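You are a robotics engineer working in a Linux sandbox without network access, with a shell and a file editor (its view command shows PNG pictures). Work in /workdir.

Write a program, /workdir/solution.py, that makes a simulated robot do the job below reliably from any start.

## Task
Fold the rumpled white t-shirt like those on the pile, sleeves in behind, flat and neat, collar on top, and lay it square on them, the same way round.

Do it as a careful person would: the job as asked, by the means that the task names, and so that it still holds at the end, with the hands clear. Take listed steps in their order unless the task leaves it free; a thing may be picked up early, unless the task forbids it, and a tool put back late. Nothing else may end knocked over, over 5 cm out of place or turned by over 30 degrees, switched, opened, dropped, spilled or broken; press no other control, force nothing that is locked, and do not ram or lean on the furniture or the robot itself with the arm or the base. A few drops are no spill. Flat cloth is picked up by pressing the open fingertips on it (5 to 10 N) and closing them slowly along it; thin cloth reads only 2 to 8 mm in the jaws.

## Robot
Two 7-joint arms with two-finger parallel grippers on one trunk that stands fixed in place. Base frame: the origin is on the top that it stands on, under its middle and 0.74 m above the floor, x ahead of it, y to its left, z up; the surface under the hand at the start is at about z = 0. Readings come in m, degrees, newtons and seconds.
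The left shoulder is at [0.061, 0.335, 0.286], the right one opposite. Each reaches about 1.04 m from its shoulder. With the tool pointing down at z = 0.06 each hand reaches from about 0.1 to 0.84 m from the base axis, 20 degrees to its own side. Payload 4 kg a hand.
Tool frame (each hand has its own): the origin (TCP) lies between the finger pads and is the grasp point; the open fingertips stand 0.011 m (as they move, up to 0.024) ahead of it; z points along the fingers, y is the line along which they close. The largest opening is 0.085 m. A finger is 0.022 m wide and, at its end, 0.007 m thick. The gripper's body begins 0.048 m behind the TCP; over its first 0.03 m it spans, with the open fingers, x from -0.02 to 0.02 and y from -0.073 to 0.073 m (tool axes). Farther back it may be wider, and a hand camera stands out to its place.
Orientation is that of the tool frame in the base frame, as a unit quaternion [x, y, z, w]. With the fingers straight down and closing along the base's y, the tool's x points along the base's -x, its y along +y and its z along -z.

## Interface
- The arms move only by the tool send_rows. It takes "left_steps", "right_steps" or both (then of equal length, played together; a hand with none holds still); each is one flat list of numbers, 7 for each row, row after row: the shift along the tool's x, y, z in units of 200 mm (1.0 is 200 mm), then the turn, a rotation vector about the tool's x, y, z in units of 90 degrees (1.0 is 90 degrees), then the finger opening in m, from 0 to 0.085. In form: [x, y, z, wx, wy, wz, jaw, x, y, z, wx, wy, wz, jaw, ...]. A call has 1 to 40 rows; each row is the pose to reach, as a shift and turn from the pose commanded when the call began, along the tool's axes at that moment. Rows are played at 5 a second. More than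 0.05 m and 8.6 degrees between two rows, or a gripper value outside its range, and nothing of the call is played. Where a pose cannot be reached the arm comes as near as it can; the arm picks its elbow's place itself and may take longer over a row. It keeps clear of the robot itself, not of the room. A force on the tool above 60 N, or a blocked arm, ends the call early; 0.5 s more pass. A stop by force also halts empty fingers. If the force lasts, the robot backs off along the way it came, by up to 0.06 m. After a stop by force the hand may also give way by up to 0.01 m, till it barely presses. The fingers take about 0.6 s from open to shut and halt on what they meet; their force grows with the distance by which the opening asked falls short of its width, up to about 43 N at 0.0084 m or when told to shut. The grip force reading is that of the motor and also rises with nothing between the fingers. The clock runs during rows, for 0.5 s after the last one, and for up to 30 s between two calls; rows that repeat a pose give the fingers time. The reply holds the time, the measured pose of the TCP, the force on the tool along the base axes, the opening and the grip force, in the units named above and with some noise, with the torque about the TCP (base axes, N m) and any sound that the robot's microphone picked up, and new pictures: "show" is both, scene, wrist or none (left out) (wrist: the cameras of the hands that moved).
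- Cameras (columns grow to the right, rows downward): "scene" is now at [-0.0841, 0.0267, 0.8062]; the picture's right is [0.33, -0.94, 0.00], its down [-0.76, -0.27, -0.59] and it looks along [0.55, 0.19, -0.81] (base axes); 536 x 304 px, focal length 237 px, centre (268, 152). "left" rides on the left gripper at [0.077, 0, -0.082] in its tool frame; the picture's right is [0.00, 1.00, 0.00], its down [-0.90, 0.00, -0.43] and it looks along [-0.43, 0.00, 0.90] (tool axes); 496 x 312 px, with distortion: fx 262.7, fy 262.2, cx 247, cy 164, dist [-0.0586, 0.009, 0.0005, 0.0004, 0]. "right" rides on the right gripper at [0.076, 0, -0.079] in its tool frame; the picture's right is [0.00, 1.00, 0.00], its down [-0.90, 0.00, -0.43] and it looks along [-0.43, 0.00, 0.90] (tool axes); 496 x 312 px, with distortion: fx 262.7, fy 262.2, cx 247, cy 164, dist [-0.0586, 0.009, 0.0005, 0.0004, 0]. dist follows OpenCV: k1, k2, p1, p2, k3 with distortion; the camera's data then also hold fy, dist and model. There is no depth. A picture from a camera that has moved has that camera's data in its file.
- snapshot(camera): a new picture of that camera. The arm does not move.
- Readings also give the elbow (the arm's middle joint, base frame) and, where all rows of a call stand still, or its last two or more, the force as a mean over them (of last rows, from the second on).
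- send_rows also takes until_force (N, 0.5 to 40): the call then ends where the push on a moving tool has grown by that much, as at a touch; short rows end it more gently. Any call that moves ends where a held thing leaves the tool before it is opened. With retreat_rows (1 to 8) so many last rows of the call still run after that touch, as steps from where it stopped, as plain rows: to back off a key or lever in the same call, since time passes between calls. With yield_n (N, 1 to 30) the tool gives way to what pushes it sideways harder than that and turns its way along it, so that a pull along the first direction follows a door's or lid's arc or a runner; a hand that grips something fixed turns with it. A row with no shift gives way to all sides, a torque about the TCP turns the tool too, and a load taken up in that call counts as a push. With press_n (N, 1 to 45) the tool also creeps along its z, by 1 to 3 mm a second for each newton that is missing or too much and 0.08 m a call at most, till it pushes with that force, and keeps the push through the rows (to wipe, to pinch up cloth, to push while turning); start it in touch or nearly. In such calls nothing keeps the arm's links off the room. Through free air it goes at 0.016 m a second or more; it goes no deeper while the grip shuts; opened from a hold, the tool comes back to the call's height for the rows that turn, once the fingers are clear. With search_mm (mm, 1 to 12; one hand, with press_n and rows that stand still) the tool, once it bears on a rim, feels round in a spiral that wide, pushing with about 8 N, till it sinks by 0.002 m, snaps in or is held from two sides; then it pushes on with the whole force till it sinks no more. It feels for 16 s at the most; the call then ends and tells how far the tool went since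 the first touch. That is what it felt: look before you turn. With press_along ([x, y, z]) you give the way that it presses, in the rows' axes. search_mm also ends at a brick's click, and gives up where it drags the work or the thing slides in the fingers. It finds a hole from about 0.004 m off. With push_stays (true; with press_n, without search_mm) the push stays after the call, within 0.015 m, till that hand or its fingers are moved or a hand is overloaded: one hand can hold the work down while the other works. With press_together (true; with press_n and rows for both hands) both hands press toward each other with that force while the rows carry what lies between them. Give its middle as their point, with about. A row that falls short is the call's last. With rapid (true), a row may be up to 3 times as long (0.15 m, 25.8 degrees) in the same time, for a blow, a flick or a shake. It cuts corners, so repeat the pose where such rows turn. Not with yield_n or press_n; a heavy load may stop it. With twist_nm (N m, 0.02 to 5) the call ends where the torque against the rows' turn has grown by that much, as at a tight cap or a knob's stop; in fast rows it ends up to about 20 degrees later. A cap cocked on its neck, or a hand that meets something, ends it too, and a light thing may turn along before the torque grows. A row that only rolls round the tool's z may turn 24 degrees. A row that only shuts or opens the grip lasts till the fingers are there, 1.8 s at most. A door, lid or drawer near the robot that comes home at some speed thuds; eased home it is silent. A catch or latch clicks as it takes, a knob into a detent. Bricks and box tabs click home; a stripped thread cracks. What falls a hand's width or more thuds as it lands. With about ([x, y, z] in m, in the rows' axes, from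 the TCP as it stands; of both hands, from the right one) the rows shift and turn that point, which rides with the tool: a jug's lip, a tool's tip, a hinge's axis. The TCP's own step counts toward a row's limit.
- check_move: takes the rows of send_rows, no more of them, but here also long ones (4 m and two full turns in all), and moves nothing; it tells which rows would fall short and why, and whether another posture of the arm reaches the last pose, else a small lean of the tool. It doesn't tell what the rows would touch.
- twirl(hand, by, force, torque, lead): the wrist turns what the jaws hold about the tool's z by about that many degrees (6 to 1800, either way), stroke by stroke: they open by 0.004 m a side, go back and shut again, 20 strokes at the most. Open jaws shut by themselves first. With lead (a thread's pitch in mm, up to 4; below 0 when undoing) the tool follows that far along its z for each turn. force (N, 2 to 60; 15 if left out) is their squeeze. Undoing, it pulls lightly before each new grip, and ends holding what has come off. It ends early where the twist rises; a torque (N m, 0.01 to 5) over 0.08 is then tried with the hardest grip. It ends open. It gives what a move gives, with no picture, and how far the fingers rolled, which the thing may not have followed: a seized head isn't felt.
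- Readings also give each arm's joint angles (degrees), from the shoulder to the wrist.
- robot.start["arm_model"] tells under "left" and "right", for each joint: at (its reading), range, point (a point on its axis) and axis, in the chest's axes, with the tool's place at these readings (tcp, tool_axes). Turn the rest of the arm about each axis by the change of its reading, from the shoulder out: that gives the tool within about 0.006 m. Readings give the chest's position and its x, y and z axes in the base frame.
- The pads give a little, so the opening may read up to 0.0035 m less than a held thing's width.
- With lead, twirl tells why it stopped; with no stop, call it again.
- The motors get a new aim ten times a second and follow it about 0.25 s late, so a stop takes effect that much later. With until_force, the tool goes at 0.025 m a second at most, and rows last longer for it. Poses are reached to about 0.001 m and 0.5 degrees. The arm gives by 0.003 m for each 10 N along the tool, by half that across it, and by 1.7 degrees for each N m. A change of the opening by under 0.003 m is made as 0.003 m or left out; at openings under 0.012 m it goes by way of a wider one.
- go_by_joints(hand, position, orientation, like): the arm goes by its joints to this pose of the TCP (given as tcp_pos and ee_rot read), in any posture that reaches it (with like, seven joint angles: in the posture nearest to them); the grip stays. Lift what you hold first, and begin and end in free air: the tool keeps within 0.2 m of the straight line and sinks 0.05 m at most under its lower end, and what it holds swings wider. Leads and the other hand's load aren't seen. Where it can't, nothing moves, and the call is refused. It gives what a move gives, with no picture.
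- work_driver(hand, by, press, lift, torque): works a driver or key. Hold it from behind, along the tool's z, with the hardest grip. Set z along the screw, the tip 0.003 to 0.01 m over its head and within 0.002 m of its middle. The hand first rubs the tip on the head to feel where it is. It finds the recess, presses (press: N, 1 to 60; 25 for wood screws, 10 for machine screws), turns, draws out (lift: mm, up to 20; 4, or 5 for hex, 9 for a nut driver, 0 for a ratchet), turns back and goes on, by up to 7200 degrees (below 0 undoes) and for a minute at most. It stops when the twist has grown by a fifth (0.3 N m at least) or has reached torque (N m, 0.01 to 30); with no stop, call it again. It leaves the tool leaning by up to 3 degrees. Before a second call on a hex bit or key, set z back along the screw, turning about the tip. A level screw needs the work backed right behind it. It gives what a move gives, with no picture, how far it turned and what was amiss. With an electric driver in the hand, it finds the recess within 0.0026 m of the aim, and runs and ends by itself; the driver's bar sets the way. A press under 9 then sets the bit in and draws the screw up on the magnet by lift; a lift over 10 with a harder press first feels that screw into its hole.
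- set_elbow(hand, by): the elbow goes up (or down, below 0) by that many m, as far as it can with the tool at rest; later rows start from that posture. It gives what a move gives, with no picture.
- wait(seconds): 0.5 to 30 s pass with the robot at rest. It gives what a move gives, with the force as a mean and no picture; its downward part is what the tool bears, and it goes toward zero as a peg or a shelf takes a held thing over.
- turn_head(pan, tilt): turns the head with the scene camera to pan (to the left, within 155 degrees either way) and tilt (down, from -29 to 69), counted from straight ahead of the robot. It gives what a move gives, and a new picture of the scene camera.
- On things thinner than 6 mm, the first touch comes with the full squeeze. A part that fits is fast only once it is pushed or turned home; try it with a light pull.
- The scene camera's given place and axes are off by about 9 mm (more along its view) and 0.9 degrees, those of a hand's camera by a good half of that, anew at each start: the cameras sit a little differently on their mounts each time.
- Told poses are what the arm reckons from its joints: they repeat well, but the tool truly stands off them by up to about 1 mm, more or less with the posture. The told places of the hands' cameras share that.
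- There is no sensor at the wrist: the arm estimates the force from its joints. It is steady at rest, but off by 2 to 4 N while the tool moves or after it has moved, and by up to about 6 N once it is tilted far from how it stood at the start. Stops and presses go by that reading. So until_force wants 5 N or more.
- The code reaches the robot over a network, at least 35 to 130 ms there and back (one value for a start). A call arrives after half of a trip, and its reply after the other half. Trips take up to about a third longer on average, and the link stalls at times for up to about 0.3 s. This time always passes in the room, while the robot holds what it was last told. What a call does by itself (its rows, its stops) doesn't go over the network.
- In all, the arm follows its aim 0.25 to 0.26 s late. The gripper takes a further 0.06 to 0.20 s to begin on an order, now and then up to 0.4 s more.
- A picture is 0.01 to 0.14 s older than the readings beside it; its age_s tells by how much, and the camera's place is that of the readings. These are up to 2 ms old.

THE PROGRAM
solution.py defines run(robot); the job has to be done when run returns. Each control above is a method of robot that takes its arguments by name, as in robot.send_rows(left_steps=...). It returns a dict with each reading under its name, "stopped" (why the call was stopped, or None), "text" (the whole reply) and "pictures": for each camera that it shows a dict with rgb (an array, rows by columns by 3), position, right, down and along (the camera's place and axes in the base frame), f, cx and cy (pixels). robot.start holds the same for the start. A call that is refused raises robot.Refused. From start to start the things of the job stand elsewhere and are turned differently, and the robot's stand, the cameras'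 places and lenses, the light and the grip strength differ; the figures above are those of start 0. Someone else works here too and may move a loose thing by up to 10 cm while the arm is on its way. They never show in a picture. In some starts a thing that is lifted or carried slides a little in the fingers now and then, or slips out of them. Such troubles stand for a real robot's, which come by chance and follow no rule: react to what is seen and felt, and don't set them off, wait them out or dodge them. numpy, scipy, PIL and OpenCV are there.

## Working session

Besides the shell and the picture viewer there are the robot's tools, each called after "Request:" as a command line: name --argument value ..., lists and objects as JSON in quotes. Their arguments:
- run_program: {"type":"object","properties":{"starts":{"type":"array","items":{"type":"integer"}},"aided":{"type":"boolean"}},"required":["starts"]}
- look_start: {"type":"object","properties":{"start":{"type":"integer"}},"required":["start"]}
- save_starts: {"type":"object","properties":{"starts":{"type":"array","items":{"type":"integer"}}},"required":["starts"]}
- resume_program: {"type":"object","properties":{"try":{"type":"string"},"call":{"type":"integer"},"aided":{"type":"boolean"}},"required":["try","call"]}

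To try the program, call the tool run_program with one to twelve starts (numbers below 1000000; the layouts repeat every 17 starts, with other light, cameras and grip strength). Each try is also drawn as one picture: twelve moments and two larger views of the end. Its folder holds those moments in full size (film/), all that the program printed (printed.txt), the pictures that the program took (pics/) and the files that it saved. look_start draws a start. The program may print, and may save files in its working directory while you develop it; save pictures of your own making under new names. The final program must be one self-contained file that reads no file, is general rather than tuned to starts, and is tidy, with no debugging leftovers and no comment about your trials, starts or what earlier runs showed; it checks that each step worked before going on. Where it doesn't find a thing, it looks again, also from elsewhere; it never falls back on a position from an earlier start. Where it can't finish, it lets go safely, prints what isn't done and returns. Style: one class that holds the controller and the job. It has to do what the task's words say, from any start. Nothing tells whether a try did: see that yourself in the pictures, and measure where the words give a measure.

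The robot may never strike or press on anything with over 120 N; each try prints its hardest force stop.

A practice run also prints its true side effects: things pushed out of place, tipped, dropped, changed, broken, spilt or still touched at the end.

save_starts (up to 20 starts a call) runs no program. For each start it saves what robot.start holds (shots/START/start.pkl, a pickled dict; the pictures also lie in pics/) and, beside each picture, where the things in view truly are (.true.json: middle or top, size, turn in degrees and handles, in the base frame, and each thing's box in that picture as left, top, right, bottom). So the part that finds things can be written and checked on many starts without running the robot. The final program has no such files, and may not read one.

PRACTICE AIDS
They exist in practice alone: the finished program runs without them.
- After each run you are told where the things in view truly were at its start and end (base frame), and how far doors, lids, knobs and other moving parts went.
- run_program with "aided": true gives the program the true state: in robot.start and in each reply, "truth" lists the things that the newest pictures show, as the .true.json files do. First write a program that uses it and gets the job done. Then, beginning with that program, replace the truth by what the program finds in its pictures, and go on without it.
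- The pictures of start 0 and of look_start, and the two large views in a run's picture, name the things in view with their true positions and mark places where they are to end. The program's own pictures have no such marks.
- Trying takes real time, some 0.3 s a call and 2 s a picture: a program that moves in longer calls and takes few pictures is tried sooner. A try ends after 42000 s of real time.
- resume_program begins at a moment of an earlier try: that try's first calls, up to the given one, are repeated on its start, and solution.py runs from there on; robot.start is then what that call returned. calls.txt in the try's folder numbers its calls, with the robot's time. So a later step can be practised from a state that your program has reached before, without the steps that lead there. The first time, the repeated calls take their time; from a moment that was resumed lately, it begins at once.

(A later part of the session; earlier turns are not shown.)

```bash
cd /workdir && sed -n 520,1100p job.py | head -c 29500
```

```text
    def crowding(self, origin, way, points, margin=0.03):
        """The cost of cloth with these points lying at each of the given places."""
        room = self.room(origin[:, None] + way[:, None] * points)
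        return over(margin, room, 0.02).max(1) + 0.1 * over(margin, room, 0.02).sum(1)

    def placements(self, points, handled, count, margin=0.03):
        """Roomy places and turns for cloth whose handled points are to be in reach."""
        spots = grid(0.3, 0.6, 0.015).ravel()
        spots = spots[(self.room(spots) > 0.06) & (spots.real > 0)]
        found = []
        for way in np.exp(1j * np.radians(np.arange(0, 360, 7.5))):
            origin = spots - way * points.mean()
            reach = np.abs((origin[:, None] + way * handled)[..., None] - np.array(list(BASE.values())))
            awkward = over(reach, 0.58, 0.06) + over(0.3, reach, 0.07)
            found.append((origin, np.full(len(origin), way), awkward.min(-1).max(-1) + 0.3 * awkward.mean((-1, -2))))
        origin, way, awkward = (np.array(part) for part in zip(*found))
        crowding = np.array([self.crowding(*row, points, margin) for row in zip(origin, way)])
        picks = []
        for turn, cost in enumerate(crowding + awkward):
            for _ in range(count):
                best = cost.argmin()
                if cost[best] < (crowding + awkward).min() + 20:
                    picks.append((turn, best))
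                cost = cost + 2.0 * np.exp(-(np.abs(origin[turn] - origin[turn, best]) / 0.04) ** 2)
                cost[best] = np.inf
        picks = tuple(np.array(picks).T)
        return origin[picks], way[picks], crowding[picks]

    # ------------------------------------------------------------------ seeing

    def hiders(self, camera):
        """Balls that stand for the parts of the robot that a camera may see."""
        balls = [STAND[STAND[:, 2] < 0.6] + [0, 0, 0, 0.008]]
        for hand in HANDS:
            p = self.pose_of(hand)
            x, z = tool_axes(p)
            joints = [vector(BASE[hand], SHOULDER_Z), np.array(self.now[hand + "_elbow"]), p[:3] - HAND * z]
            links = [np.linspace(a, b, 10) for a, b in zip(joints, joints[1:])]
            if hand == camera:
                y, width = np.cross(z, x), self.now[hand + "_grip_width"]
                balls += [[[*(p[:3] + side * y * (width / 2 + out) + ahead * z), radius]] for side in (1, -1)
                          for ahead, out, radius in ((0.012, 0.004, 0.017), (-0.005, 0.007, 0.019),
                                                     (-0.022, 0.012, 0.022), (-0.04, 0.018, 0.026))]
            else:
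                links += [np.linspace(joints[2], p[:3] - 0.03 * z, 8), [p[:3] + 0.06 * x - 0.1 * z]]
            balls += [np.c_[link, np.full(len(link), 0.068)] for link in links]
        return np.concatenate(balls)

    def picture(self, camera):
        """The newest picture of a camera, with the camera's place corrected."""
        picture, (right, down) = self.now["pictures"][camera], self.camera_shifts.get(camera, (0, 0))
        return {**picture, "position": np.dot([1, right, down], [picture[name] for name in ("position", "right", "down")])}

    @staticmethod
    def flattened(picture, cells, z):
        """A picture as it maps onto a level plane, and where it reaches."""
        rays = vector(cells, z) - picture["position"]
        depth = np.maximum(rays @ picture["along"], 1e-3)
        x, y = rays @ picture["right"] / depth, rays @ picture["down"] / depth
        k1, k2, p1, p2, k3 = picture.get("dist", np.zeros(5))
        r2 = np.minimum(x * x + y * y, 2.5)
        gain = 1 + r2 * (k1 + r2 * (k2 + r2 * k3))
        u = picture["cx"] + picture["f"] * (x * gain + 2 * p1 * x * y + p2 * (r2 + 2 * x * x))
        v = picture["cy"] + picture.get("fy", picture["f"]) * (y * gain + p1 * (r2 + 2 * y * y) + 2 * p2 * x * y)
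        rows, columns = picture["rgb"].shape[:2]
        inside = (u > 1) & (u < columns - 2) & (v > 1) & (v < rows - 2)
        rgb = cv2.remap(np.asarray(picture["rgb"]), u.astype("f4"), v.astype("f4"), cv2.INTER_LINEAR)
        return rgb.astype("f4"), inside

    def top_view(self, camera, cells, z=0.004, with_pile=True, bare=True):
        """The newest picture of a camera as seen from above, sorted into table (sampled where bare), cloth and print."""
        picture = self.picture(camera)
        rgb, seen = self.flattened(picture, cells, z)
        eye, balls = np.asarray(picture["position"]), self.hiders(camera)
        rays = vector(cells[1::3, 1::3], z) - eye
        along = (rays / np.linalg.norm(rays, axis=-1, keepdims=True)) @ (balls[:, :3] - eye).T
        hidden = ((along > 0) & (((balls[:, :3] - eye) ** 2).sum(1) - along ** 2 < balls[:, 3] ** 2)).any(-1)
        seen &= cv2.resize(hidden.astype("f4"), cells.shape) < 0.3
        if camera != "scene" and eye[2] > 0.35:
            self.refine_edges(picture, cells, seen)
        free = self.room(cells, with_pile) > 0.01 if self.edges else np.abs(cells) < 0.35
        off_pile = np.ones(cells.shape)
        if self.pile and with_pile:
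            off_pile = box_distance(cells + (place(eye) - cells) * self.pile.top / eye[2], self.pile)
        on_pile, seen = seen & (off_pile < -0.012), seen & (off_pile > 0.008)
        logs = np.log(cv2.GaussianBlur(rgb, (0, 0), 0.7) + 4)
        tint = logs[..., 0] - logs[..., 2] + 1.5j * (logs[..., 1] - (logs[..., 0] + logs[..., 2]) / 2)
        table = seen & free & bare if (seen & free & bare).any() else np.ones_like(seen)
        table = table & (np.abs(tint.real - np.percentile(tint.real[table], 80)) < 0.1)
        tint = tint - np.median(tint.real[table]) - 1j * np.median(tint.imag[table])
        tint[(rgb[..., 0] > 250) & (rgb[..., 2] < 242) & (np.abs(tint.real + 0.175) < 0.175) & (tint.imag > -0.05)] = 0
        tint[rgb.min(-1) > 245] = WHITE
        seen &= (logs.max(-1) > np.median(logs.max(-1)[table]) - 1.3) | ~free
        off_line = np.abs(tint - np.clip(tint.real / WHITE.real, -0.2, 1.25) * WHITE)
        return SimpleNamespace(cells=cells, rgb=rgb, tint=tint, free=free, visible=seen, seen=seen & free,
                               cloth=np.abs(tint) > 0.21, ink=off_line > 0.17, vacated=on_pile & (np.abs(tint) < 0.12),
                               slant=np.where(seen, np.abs(cells - place(eye)) / eye[2], 9))

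    @staticmethod
    def merged(views):
        """One top view that has each cell from the picture that sees it best."""
        best = np.argmin([view.slant for view in views], axis=0)
        rows, columns = np.indices(best.shape)
        return SimpleNamespace(**{name: np.array([vars(view)[name] for view in views])[best, rows, columns]
                                  for name in vars(views[0])})

    @staticmethod
    def blobs(view, least=0.004):
        """The masks of the pieces of cloth in a top view, largest first."""
        cell = abs(view.cells[1, 0] - view.cells[0, 0])
        mask = grown(grown(grown(view.cloth & view.seen, -1), 3), -2)
        labels, count = ndimage.label(ndimage.binary_fill_holes(mask))
        masks = [labels == i + 1 for i in range(count)]
        masks = [m for m in masks if m.sum() * cell ** 2 > least and grown(m, -round(0.022 / cell)).any()]
        return sorted(masks, key=lambda m: -m.sum())

    def pan_round(self, pans):
        views = []
        for pan in pans:
            self.now = self.robot.turn_head(pan=pan, tilt=58)
            views.append(self.top_view("scene", grid(0.2, 1.15, 0.005), 0.0))
        return views

    @staticmethod
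    def warmth(rgb, bare):
        """About 1 on the table, less on the floor and near 0 on walls and cloth, whatever the light's colour."""
        colours = rgb[bare]
        red, _, blue = np.median(colours[colours[:, 0] >= np.median(colours[:, 0])], axis=0)
        return cv2.GaussianBlur(np.maximum(2.7 * rgb[..., 0] / red - 1.7 * rgb[..., 2] / blue, 0), (0, 0), 1)

    def find_table(self):
        """Finds the four edges of the table, and which of them run along a wall."""
        view = self.merged(self.pan_round((-120, -60, 120, 60, 0)))
        warmth = np.where(grown(view.visible, -2), self.warmth(view.rgb, view.seen & ~view.cloth), np.nan)
        outward, sideways = np.arange(0.03, 1.3, 0.005), np.arange(-1, 1, 0.02)

        def steps(way):
            profile = sample(warmth, view.cells, way * (outward[:, None] + 1j * sideways))
            inner, outer = profile[:-6], profile[6:]
            step = np.clip(np.log((inner + 0.2) / (outer + 0.2)), -0.1, 0.35) - 0.08
            return ndimage.gaussian_filter1d(np.nan_to_num(step * np.clip(4 * inner - 1.8, 0, 1)), 2, axis=0)

        ways = max((np.exp(1j * np.radians(angle + np.arange(0, 360, 90))) for angle in range(90)),
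                   key=lambda four: sum(steps(way).sum(1).max() for way in four))
        maps, distances = [steps(way) for way in ways], np.ones(4)
        for i in np.tile(np.argsort([-one.sum(1).max() for one in maps]), 2):
            score = maps[i][:, (sideways > -distances[i - 1]) & (sideways < distances[(i + 1) % 4])].sum(1)
            distances[i] = outward[3 + np.argmax(score / (1 + outward[3:-3]))] if score.max() > 1.2 else 1.2
        gaps = distances[:, None, None] - dot(view.cells, ways[:, None, None])
        for i in range(4):
            beyond = view.visible & (gaps[i] < -0.02) & (gaps[i] > -0.15) & (np.delete(gaps, i, 0).min(0) > 0)
            self.edges.append((ways[i], distances[i], not beyond.any() or (view.tint.real[beyond] < -0.15).mean() > 0.45))

    def check_walls(self):
        """Looks with a hand camera at the foot of each wall that the arms will work near."""
        for normal, distance, is_wall in list(self.edges):
            spots = normal * (distance - 0.17 + 1j * np.arange(-1, 1, 0.05))
            reach = np.abs(spots[:, None] - list(BASE.values())).min(1)
            spots = spots[(spots.real > 0.25) & (np.abs(reach - 0.52) < 0.1) & (self.room(spots) > 0.1)]
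            if is_wall and len(spots):
                spot = spots[np.abs(spots).argmin()]
                self.top_view(self.watch(spot, 0.5), grid(spot, 0.5))

    def refine_edges(self, picture, cells, seen):
        """Moves the table's edges to where a hand camera, which is the more exact, shows them."""
        rgb, bare = self.flattened(picture, cells, 0.0)[0], seen & (self.room(cells) > 0.03)
        if bare.sum() < 2000:
            return
        tint = rgb[..., 0] / (rgb[..., 2] + 1)
        warmth = self.warmth(rgb, bare & (tint >= np.median(tint[bare])))
        seen = np.pad(seen[1:-1, 1:-1], 1)
        offsets, below = np.arange(-0.05, 0.05, 0.002), place(np.asarray(picture["position"]))
        for i, (normal, distance, is_wall) in enumerate(self.edges):
            lines = normal * (distance + offsets + 1j * (dot(below, 1j * normal) + np.arange(-0.4, 0.4, 0.01))[:, None])
            usable = ((sample(seen, cells, lines, 0) > 0).all(1) & (self.room(lines[:, 0]) > 0.03)
                      & (np.abs(lines[:, 0] - below) < 0.4))
            profile = sample(warmth, cells, lines[usable])
            drop = profile[:, :-6] - profile[:, 6:]
            found = offsets[3 + drop.argmax(1)][drop.max(1) > 0.22 * profile.max(1)]
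            if len(found) >= max(20, usable.sum() / 2) and np.ptp(np.percentile(found, [25, 75])) < 0.01:
                self.edges[i] = normal, distance + np.median(found), is_wall

    def likely_places(self):
        """Where cloth may lie: what the head camera shows, then all over the table."""
        view = self.merged(self.pan_round((-45, 45, 0)))
        yield from (view.cells[mask].mean() for mask in self.blobs(view, 0.006))
        spots = grid(0.25, 0.9, 0.3).ravel()
        yield from (spot for spot in sorted(spots, key=lambda s: abs(s - 0.35))
                    if self.room(spot, False) > 0 and min(abs(spot - base) for base in BASE.values()) < 0.8)

    @staticmethod
    def eye_pose(camera, height, heading, tilt=0.0):
        """The pose that puts a hand's camera over a place, looking down or tilted along the heading."""
        lean = tilt + np.radians(19)
        return pose(camera + heading * (0.082 * np.sin(lean) - 0.077 * np.cos(lean)),
                    height - 0.082 * np.cos(lean) - 0.077 * np.sin(lean), np.angle(heading), heading * lean, 0.085)

    def viewpoint(self, hand, eye, target):
        """The cost of taking a hand to a pose with the other one out of sight, and the postures for it."""
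        q = self.follow(hand, self.posture(hand, eye), np.array([eye, eye]))[-1]
        park, cost = self.parking(OTHER[hand], q[None], target)
        return cost + self.strain(hand, q, eye)[0], {hand: q, OTHER[hand]: park}

    def shoot_from(self, hand, goals):
        self.travel(goals)
        self.move({hand: [changed(self.pose_of(hand), jaw=0.085)]}, "wrist")

    def watch(self, target, height, hands=HANDS):
        """Brings a hand's camera over a place and takes a picture; returns that hand."""
        options = []
        for hand, farther in product(hands, (0, 0.06, 0.12)):
            out, distance = unit(target - BASE[hand]), abs(target - BASE[hand])
            reach = np.clip(distance, 0.39, 0.66) + farther
            eye = self.eye_pose(BASE[hand] + out * reach, height, out, np.arctan2(distance - reach, height))
            cost, goals = self.viewpoint(hand, eye, target)
            cost += 8 * farther + abs(place(eye) - place(self.pose_of(hand))) + over(abs(distance - 0.48), 0.18, 0.1)
            options.append((cost + self.random.normal(0, self.doubt), hand, goals))
        _, hand, goals = min(options, key=lambda option: option[0])
        self.shoot_from(hand, goals)
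        return hand

    def calibrate(self, hand, target):
        """Finds how far a hand's camera is off, from two pictures taken at one spot near a target, half a turn apart."""
        spots = target + grid(0, 0.36, 0.09).ravel()
        out = unit(spots - BASE[hand])
        off = (target - spots) / out
        eyes = self.eye_pose(spots[:, None], 0.46, out[:, None] * np.array([1j, -1j]))
        cost = self.strain(hand, self.posture(hand, eyes), eyes)[0].sum(1) + (off.real / 0.2) ** 2 + (off.imag / 0.1) ** 2
        best = np.argmin(cost + over(0.38, np.abs(spots - BASE[hand]), 0.05))
        cells, details = grid(spots[best], 0.4), []
        for eye in eyes[best]:
            self.shoot_from(hand, self.viewpoint(hand, eye, spots[best])[1])
            view = self.top_view(hand, cells, with_pile=False)
            shade = np.log(view.rgb[..., 2] + 4)
            detail = np.clip(cv2.GaussianBlur(shade, (0, 0), 1) - cv2.GaussianBlur(shade, (0, 0), 4), -0.1, 0.1)
            details.append((detail, grown(view.visible, -8) & (self.room(cells, False) > -0.02)))
        (first, seen), (last, also_seen) = details
        shared = (grown(seen, -14) & also_seen)[14:-14, 14:-14].astype("f4")
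        scores = cv2.matchTemplate(first, last[14:-14, 14:-14], cv2.TM_CCORR_NORMED, mask=shared)
        shift = complex(*np.subtract(np.unravel_index(scores.argmax(), scores.shape), 14)) * CELL / 2
        if scores.max() > 0.5 and abs(shift) < 0.017:
            self.camera_shifts[hand] = [dot(shift, place(np.asarray(self.picture(hand)[axis]))) for axis in ("right", "down")]

    def calibrate_cameras(self):
        for hand in HANDS:
            if hand not in self.camera_shifts:
                with self.recovering():
                    self.calibrate(hand, self.last_seen)

    @staticmethod
    def box_round(view, mask, way=None):
        """The rectangle round a blob; its length runs the nearest to a given way."""
        points = view.cells[border(mask)]
        _, size, angle = cv2.minAreaRect(np.c_[points.real, points.imag].astype("f4"))
        along = np.exp(1j * np.radians(angle + (90 if size[1] > size[0] else 0)))
        along *= 1j ** np.round(np.angle((way or along) / along) / (np.pi / 2))
        slants = np.angle(((np.roll(points, 24) - points) / along) ** 4) / 4
        along *= np.exp(1j * np.append(slants[np.abs(slants) < 0.17], 0).mean())
        local = view.cells[mask] / along
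        ends = [np.percentile(part, [0.5, 99.5]) for part in (local.real, local.imag)]
        length, width = (np.ptp(end) + 2 * CELL for end in ends)
        return SimpleNamespace(centre=along * complex(ends[0].mean(), ends[1].mean()), way=along,
                               length=length, width=width, fill=mask.sum() * CELL ** 2 / (size[0] * size[1]))

    def find_pile(self):
        """Finds the pile's outline, height and collar side; its way points to the collar."""
        for spot in self.likely_places():
            with self.recovering():
                hand = self.watch(spot, 0.5)
                view = self.top_view(hand, grid(spot, 0.5), 0.03)
                boxes = [self.box_round(view, mask) for mask in self.blobs(view, 0.012)]
                for box in sorted(boxes, key=lambda b: -b.fill):
                    if box.fill > 0.8 and self.measure_pile(box.centre):
                        return
        raise Stuck("the pile of folded shirts was not found")

    def measure_pile(self, centre):
        """Measures what may be the pile, from above and from aside; returns whether it is."""
        hand = self.watch(centre, 0.42)
        box, above = self.pile_in_view(hand, centre, 0.04), self.picture(hand)
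        if box:
            aside = centre + 1j * unit(centre - BASE[hand]) * np.array([0.13, -0.13])
            self.watch(aside[np.abs(aside - 0.4).argmin()], 0.42, [hand])
            cells = grid(box.centre, 0.15)
            top = self.height_from(above, self.picture(hand), cells, box_distance(cells, box) < -0.025)
            box = top and self.pile_in_view(self.watch(box.centre, 0.42, [hand]), box.centre, top)
            self.pile = box or self.pile
        return bool(box)

    def feel_pile(self):
        """Touches the top of the pile to make sure of its height."""
        heights = self.pile.top + FINGER + np.array([0.025, -0.025])
        across = np.exp(1j * np.radians([0, 45, 90, 135]))[:, None, None]
        choice = self.choose(self.plan(self.pile.centre, heights, across, 0.0, hover=0.17))
        self.approach(choice, 0.0)
        hand, (hover, above, below) = choice.hands[0], choice.poses[0, :3]
        self.move({hand: [above]})
        self.now = self.robot.send_rows(until_force=6, **self.steps_for(self.rows_through({hand: [below]}, 0.002)))
        touched, felt = self.now["stopped"], self.pose_of(hand)
        self.move({hand: [above, hover]})
        if touched and felt[2] < above[2] - 0.005:
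            self.pile.top = felt[2] - self.pinching(felt, 0, 0, 0)[2]

    def box_in_view(self, hand, centre, z, way=None):
        """The rectangle round the cloth near a place, pile and all; None if there is none."""
        view = self.top_view(hand, grid(centre, 0.35), z, with_pile=False)
        mask = min(self.blobs(view, 0.012), key=lambda m: abs(view.cells[m].mean() - centre), default=None)
        if mask is None or abs(view.cells[mask].mean() - centre) > 0.15:
            return None
        self.view, view.z, view.with_pile = self.outlined(view, mask), z, False
        return self.box_round(view, mask, way)

    def pile_in_view(self, hand, centre, top):
        box = self.box_in_view(hand, centre, top - 0.005)
        if not box or box.fill < 0.88 or not 0.14 < box.width < box.length < 0.35:
            return None
        ink = self.view.ink & grown(self.view.mask, -4)
        if ink.any() and dot(self.view.cells[ink].mean() - box.centre, box.way) > 0:
            box.way = -box.way
        box.top = top
        return box

    def pile_has_moved(self):
        """Measures the pile's place again."""
        pile = self.pile
        centre, way = pile.centre, pile.way
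        for _ in range(2):
            last = pile.centre
            box = self.box_in_view(self.watch(last, 0.42), last, pile.top + (0.01 if self.loaded else -0.005), pile.way)
            if box and max(abs(box.length - pile.length), abs(box.width - pile.width)) < 0.02 + 0.04 * self.loaded:
                pile.way = box.way / self.load_turn
                pile.centre = box.centre - pile.way * self.load_shift
            if abs(pile.centre - last) < 0.03:
                break
        moved = abs(pile.centre - centre) + 0.15 * abs(pile.way - way) > 0.015
        if moved:
            self.folding_places, self.pushes = None, self.pushes if self.home else None
        return moved

    def height_from(self, one, other, cells, mask):
        """The height at which two pictures of a level surface agree best; None if they agree at none."""
        heights, scores = np.arange(0.005, 0.15, 0.002), []
        for z in heights:
            a, b = (self.flattened(picture, cells, z)[0] for picture in (one, other))
            a, b = ((cv2.GaussianBlur(im, (0, 0), 1) / (cv2.GaussianBlur(im, (0, 0), 6) + 1))[mask] for im in (a, b))
            scores.append(np.corrcoef(a.ravel(), b.ravel())[0, 1])
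        return heights[np.argmax(scores)] if max(scores) > max(0.6, np.median(scores) + 0.2) else None

    def outlined(self, view, mask):
        """Adds one blob to a view, with the points of its outline that are plainly seen."""
        ring = border(mask)
        view.mask, view.ring, view.plain = mask, view.cells[ring], grown(view.seen, -3)[ring]
        view.outline, view.centre = view.ring[view.plain], view.cells[mask].mean()
        view.cut = view.ring[grown(view.free & ~view.seen, 3)[ring] & grown(view.free, -8)[ring]]
        return view

    def look(self, height=0.56, z=0.004):
        """A top view of the whole shirt, whose edges are taken to lie at z."""
        for spots in ([] if self.last_seen is None else [self.last_seen], self.likely_places()):
            for spot in spots:
                views, cells, target, view = [], grid(spot, 0.55), spot, None
                while len(views) < 3:
                    views.append(self.top_view(self.watch(target, height), cells, z))
                    if views[-1].vacated.sum() * CELL ** 2 > 0.002 and self.pile_has_moved():
                        raise Mishap("the pile has moved")
                    whole = self.merged(views)
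                    masks = self.blobs(whole, 0.008)
                    if not masks:
                        break
                    view = self.outlined(whole, masks[0])
                    if len(view.cut) < 8 and abs(view.centre - spot) < 0.12 + len(views) - 1:
                        break
                    target = view.centre
                    if len(view.cut) >= 8:
                        target = (view.cut[len(view.cut) // 4] + view.cut.mean()) / 2
                if view and len(view.outline) > 40:
                    self.view, self.last_seen, view.z, view.with_pile = view, view.centre, z, True
                    return view
        raise Stuck("the shirt was not found")

    # ------------------------------------------------------- reading the shirt

    def pattern_distance(self, at):
        return sample(self.pattern_field, self.pattern_cells, at)

    @staticmethod
    def mirrored(at, normal, offset):
        return at - 2 * normal * (dot(at - MIDDLE, normal) - offset)

    def creased_distance(self, at, normal, offset):
        """Signed distance to the outline of a shirt that is folded over along one line."""
        both = np.minimum(self.pattern_distance(at), self.pattern_distance(self.mirrored(at, normal, offset)))
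        return np.maximum(both, dot(at - MIDDLE, normal) - offset)

    def list_creases(self):
        """Lines along which the shirt may lie folded over, with its middle and area then."""
        cells, creases = grid(MIDDLE, 0.36, 0.01).ravel(), []
        lines = [(angle, offset) for angle in np.radians(np.arange(0, 360, 10)) for offset in np.arange(0, 0.22, 0.02)]
        for angle, offset in lines + [(0, 0.5)]:
            inside = self.creased_distance(cells, np.exp(1j * angle), offset) < 0
            creases.append((angle, offset, cells[inside].mean(), inside.sum() * 1e-4))
        return [np.array(column) for column in zip(*creases)]

    @staticmethod
    def fitted(view, distance, guess):
        """Fits origin, turn and further numbers of a shape to the outline in a view."""
        def misses(p, at):
            return distance((at - complex(p[0], p[1])) * np.exp(-1j * p[2]), *p[3:])
        p = optimize.least_squares(misses, guess, args=(view.outline[::3],), loss="cauchy", f_scale=0.005,
                                   diff_step=None, x_scale=0.05, max_nfev=40).x
        near = view.seen[::2, ::2] & (np.abs(view.cells[::2, ::2] - view.centre) < 0.45)
        model, real = misses(p, view.cells[::2, ::2][near]) < 0, view.mask[::2, ::2][near]
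        return SimpleNamespace(origin=complex(p[0], p[1]), way=np.exp(1j * p[2]), rest=p[3:],
                               match=(model & real).sum() / max(1, (model | real).sum()),
                               miss=np.minimum(np.abs(misses(p, view.outline)), 0.02).mean())

    def recognise(self, view):
        """The shirt that explains a view best, flat or folded over along one line."""
        area = view.mask.sum() * CELL ** 2
        angle, offset, middle, size = self.creases
        near = np.argsort(np.abs(np.log(size / area / 1.05)))[:220]
        angle, offset, middle = angle[near], offset[near], middle[near]
        points = view.outline[np.linspace(0, len(view.outline) - 1, 50).astype(int)] - view.centre
        turns = np.radians(np.arange(0, 360, 7.5))
        local = points * np.exp(-1j * turns)[:, None, None] + middle[:, None]
        misses = np.abs(self.creased_distance(local, np.exp(1j * angle)[:, None], offset[:, None])).mean(-1)
        fits = []
        for _ in range(14):
            turn, i = np.unravel_index(misses.argmin(), misses.shape)
            origin = view.centre - middle[i] * np.exp(1j * turns[turn])
            fits.append(self.fitted(view, lambda at, a, d: self.creased_distance(at, np.exp(1j * a), d),
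                                    [origin.real, origin.imag, turns[turn], angle[i], offset[i]]))
            misses[np.ix_(np.cos(turns - turns[turn]) > 0.95,
                          (np.cos(angle - angle[i]) > 0.9) & (np.abs(offset - offset[i]) < 0.05))] = 9
        return min(fits, key=lambda fit: fit.miss - 0.03 * fit.match)

    def flat_fit(self, view):
        """The flat shirt that comes nearest to a view."""
        turns = np.radians(np.arange(0, 360, 7.5))
        local = (view.outline[::6] - view.centre) * np.exp(-1j * turns)[:, None] + MIDDLE
        misses = np.abs(self.pattern_distance(local)).mean(1)
        dips = np.flatnonzero((misses <= np.roll(misses, 1)) & (misses <= np.roll(misses, -1)))
        origins = view.centre - MIDDLE * np.exp(1j * turns)
        return min((self.fitted(view, self.pattern_distance, [origins[i].real, origins[i].imag, turns[i]])
                    for i in dips), key=lambda fit: fit.miss - 0.03 * fit.match)

    @staticmethod
    def edge_near(view, at, inward, limit=0.05):
        """Where a line toward the cloth meets its edge near a place; None if it does not."""
        line = at + inward * np.arange(-limit, limit + 0.02, 0.001)
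        covered = sample(view.mask, view.cells, line[:, None] + inward * 1j * np.array([-0.006, 0, 0.006])).mean(1) > 0.5
        starts = np.flatnonzero(~covered[:-21] & covered[1:-20] & covered[20:-1])
        return line[min(starts, key=lambda i: abs(line[i] - at))] if len(starts) else None

    def pairs_to_hold(self, view, fit):
        """Shoulders or hem corners that lie free, and which way their front will face when lifted."""
        normal, offset = np.exp(1j * fit.rest[0]), fit.rest[1]
        pairs = []
        for name, (spot, sense, _) in HOLDS.items():
            spots = np.array([spot, np.conj(spot)])
            bites = spots + sense * BITE
            beyond, opposite = dot(bites - MIDDLE, normal) - offset, self.mirrored(bites, normal, offset)
            covered = (self.pattern_distance(opposite) < 0) & (np.abs(opposite.imag) < HALF_WIDTH) & (np.abs(beyond) > 0.04)
            if covered.any() or (beyond.min() < -0.015 and beyond.max() > 0.015):
                continue
            lies = (lambda at: self.mirrored(at, normal, offset)) if beyond.sum() > 0 else (lambda at: at)
            inward = fit.way * unit(lies(bites[0]) - lies(spots[0]))
            edges = [self.edge_near(view, fit.origin + fit.way * lies(s), inward) for s in spots]
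            if None in edges:
                continue
            local = lies((view.cells[view.ink & grown(view.mask, -2)] - fit.origin) / fit.way)
            chest = (local.real > 0.17) & (local.real < (0.36 if name == "shoulders" else 0.25))
            face_up = chest.sum() * CELL ** 2 > 1.2e-4
            pairs.append(SimpleNamespace(name=name, held=np.array(edges) + BITE * inward, inward=inward,
                                         front=inward if face_up else -inward))
        return pairs

    def grips_on_outline(self, view):
        """Places on the outline to pinch, their inward directions, and their merit: cuffs are best, then the hem."""
        ring = ndimage.gaussian_filter1d(view.ring.real, 2, mode="wrap") + 1j * ndimage.gaussian_filter1d(
            view.ring.imag, 2, mode="wrap")
        inward = 1j * unit(np.roll(ring, -6) - np.roll(ring, 6))
        if sample(view.mask, view.cells, ring + 0.008 * inward).mean() < 0.5:
            inward = -inward
        patch = rin
```

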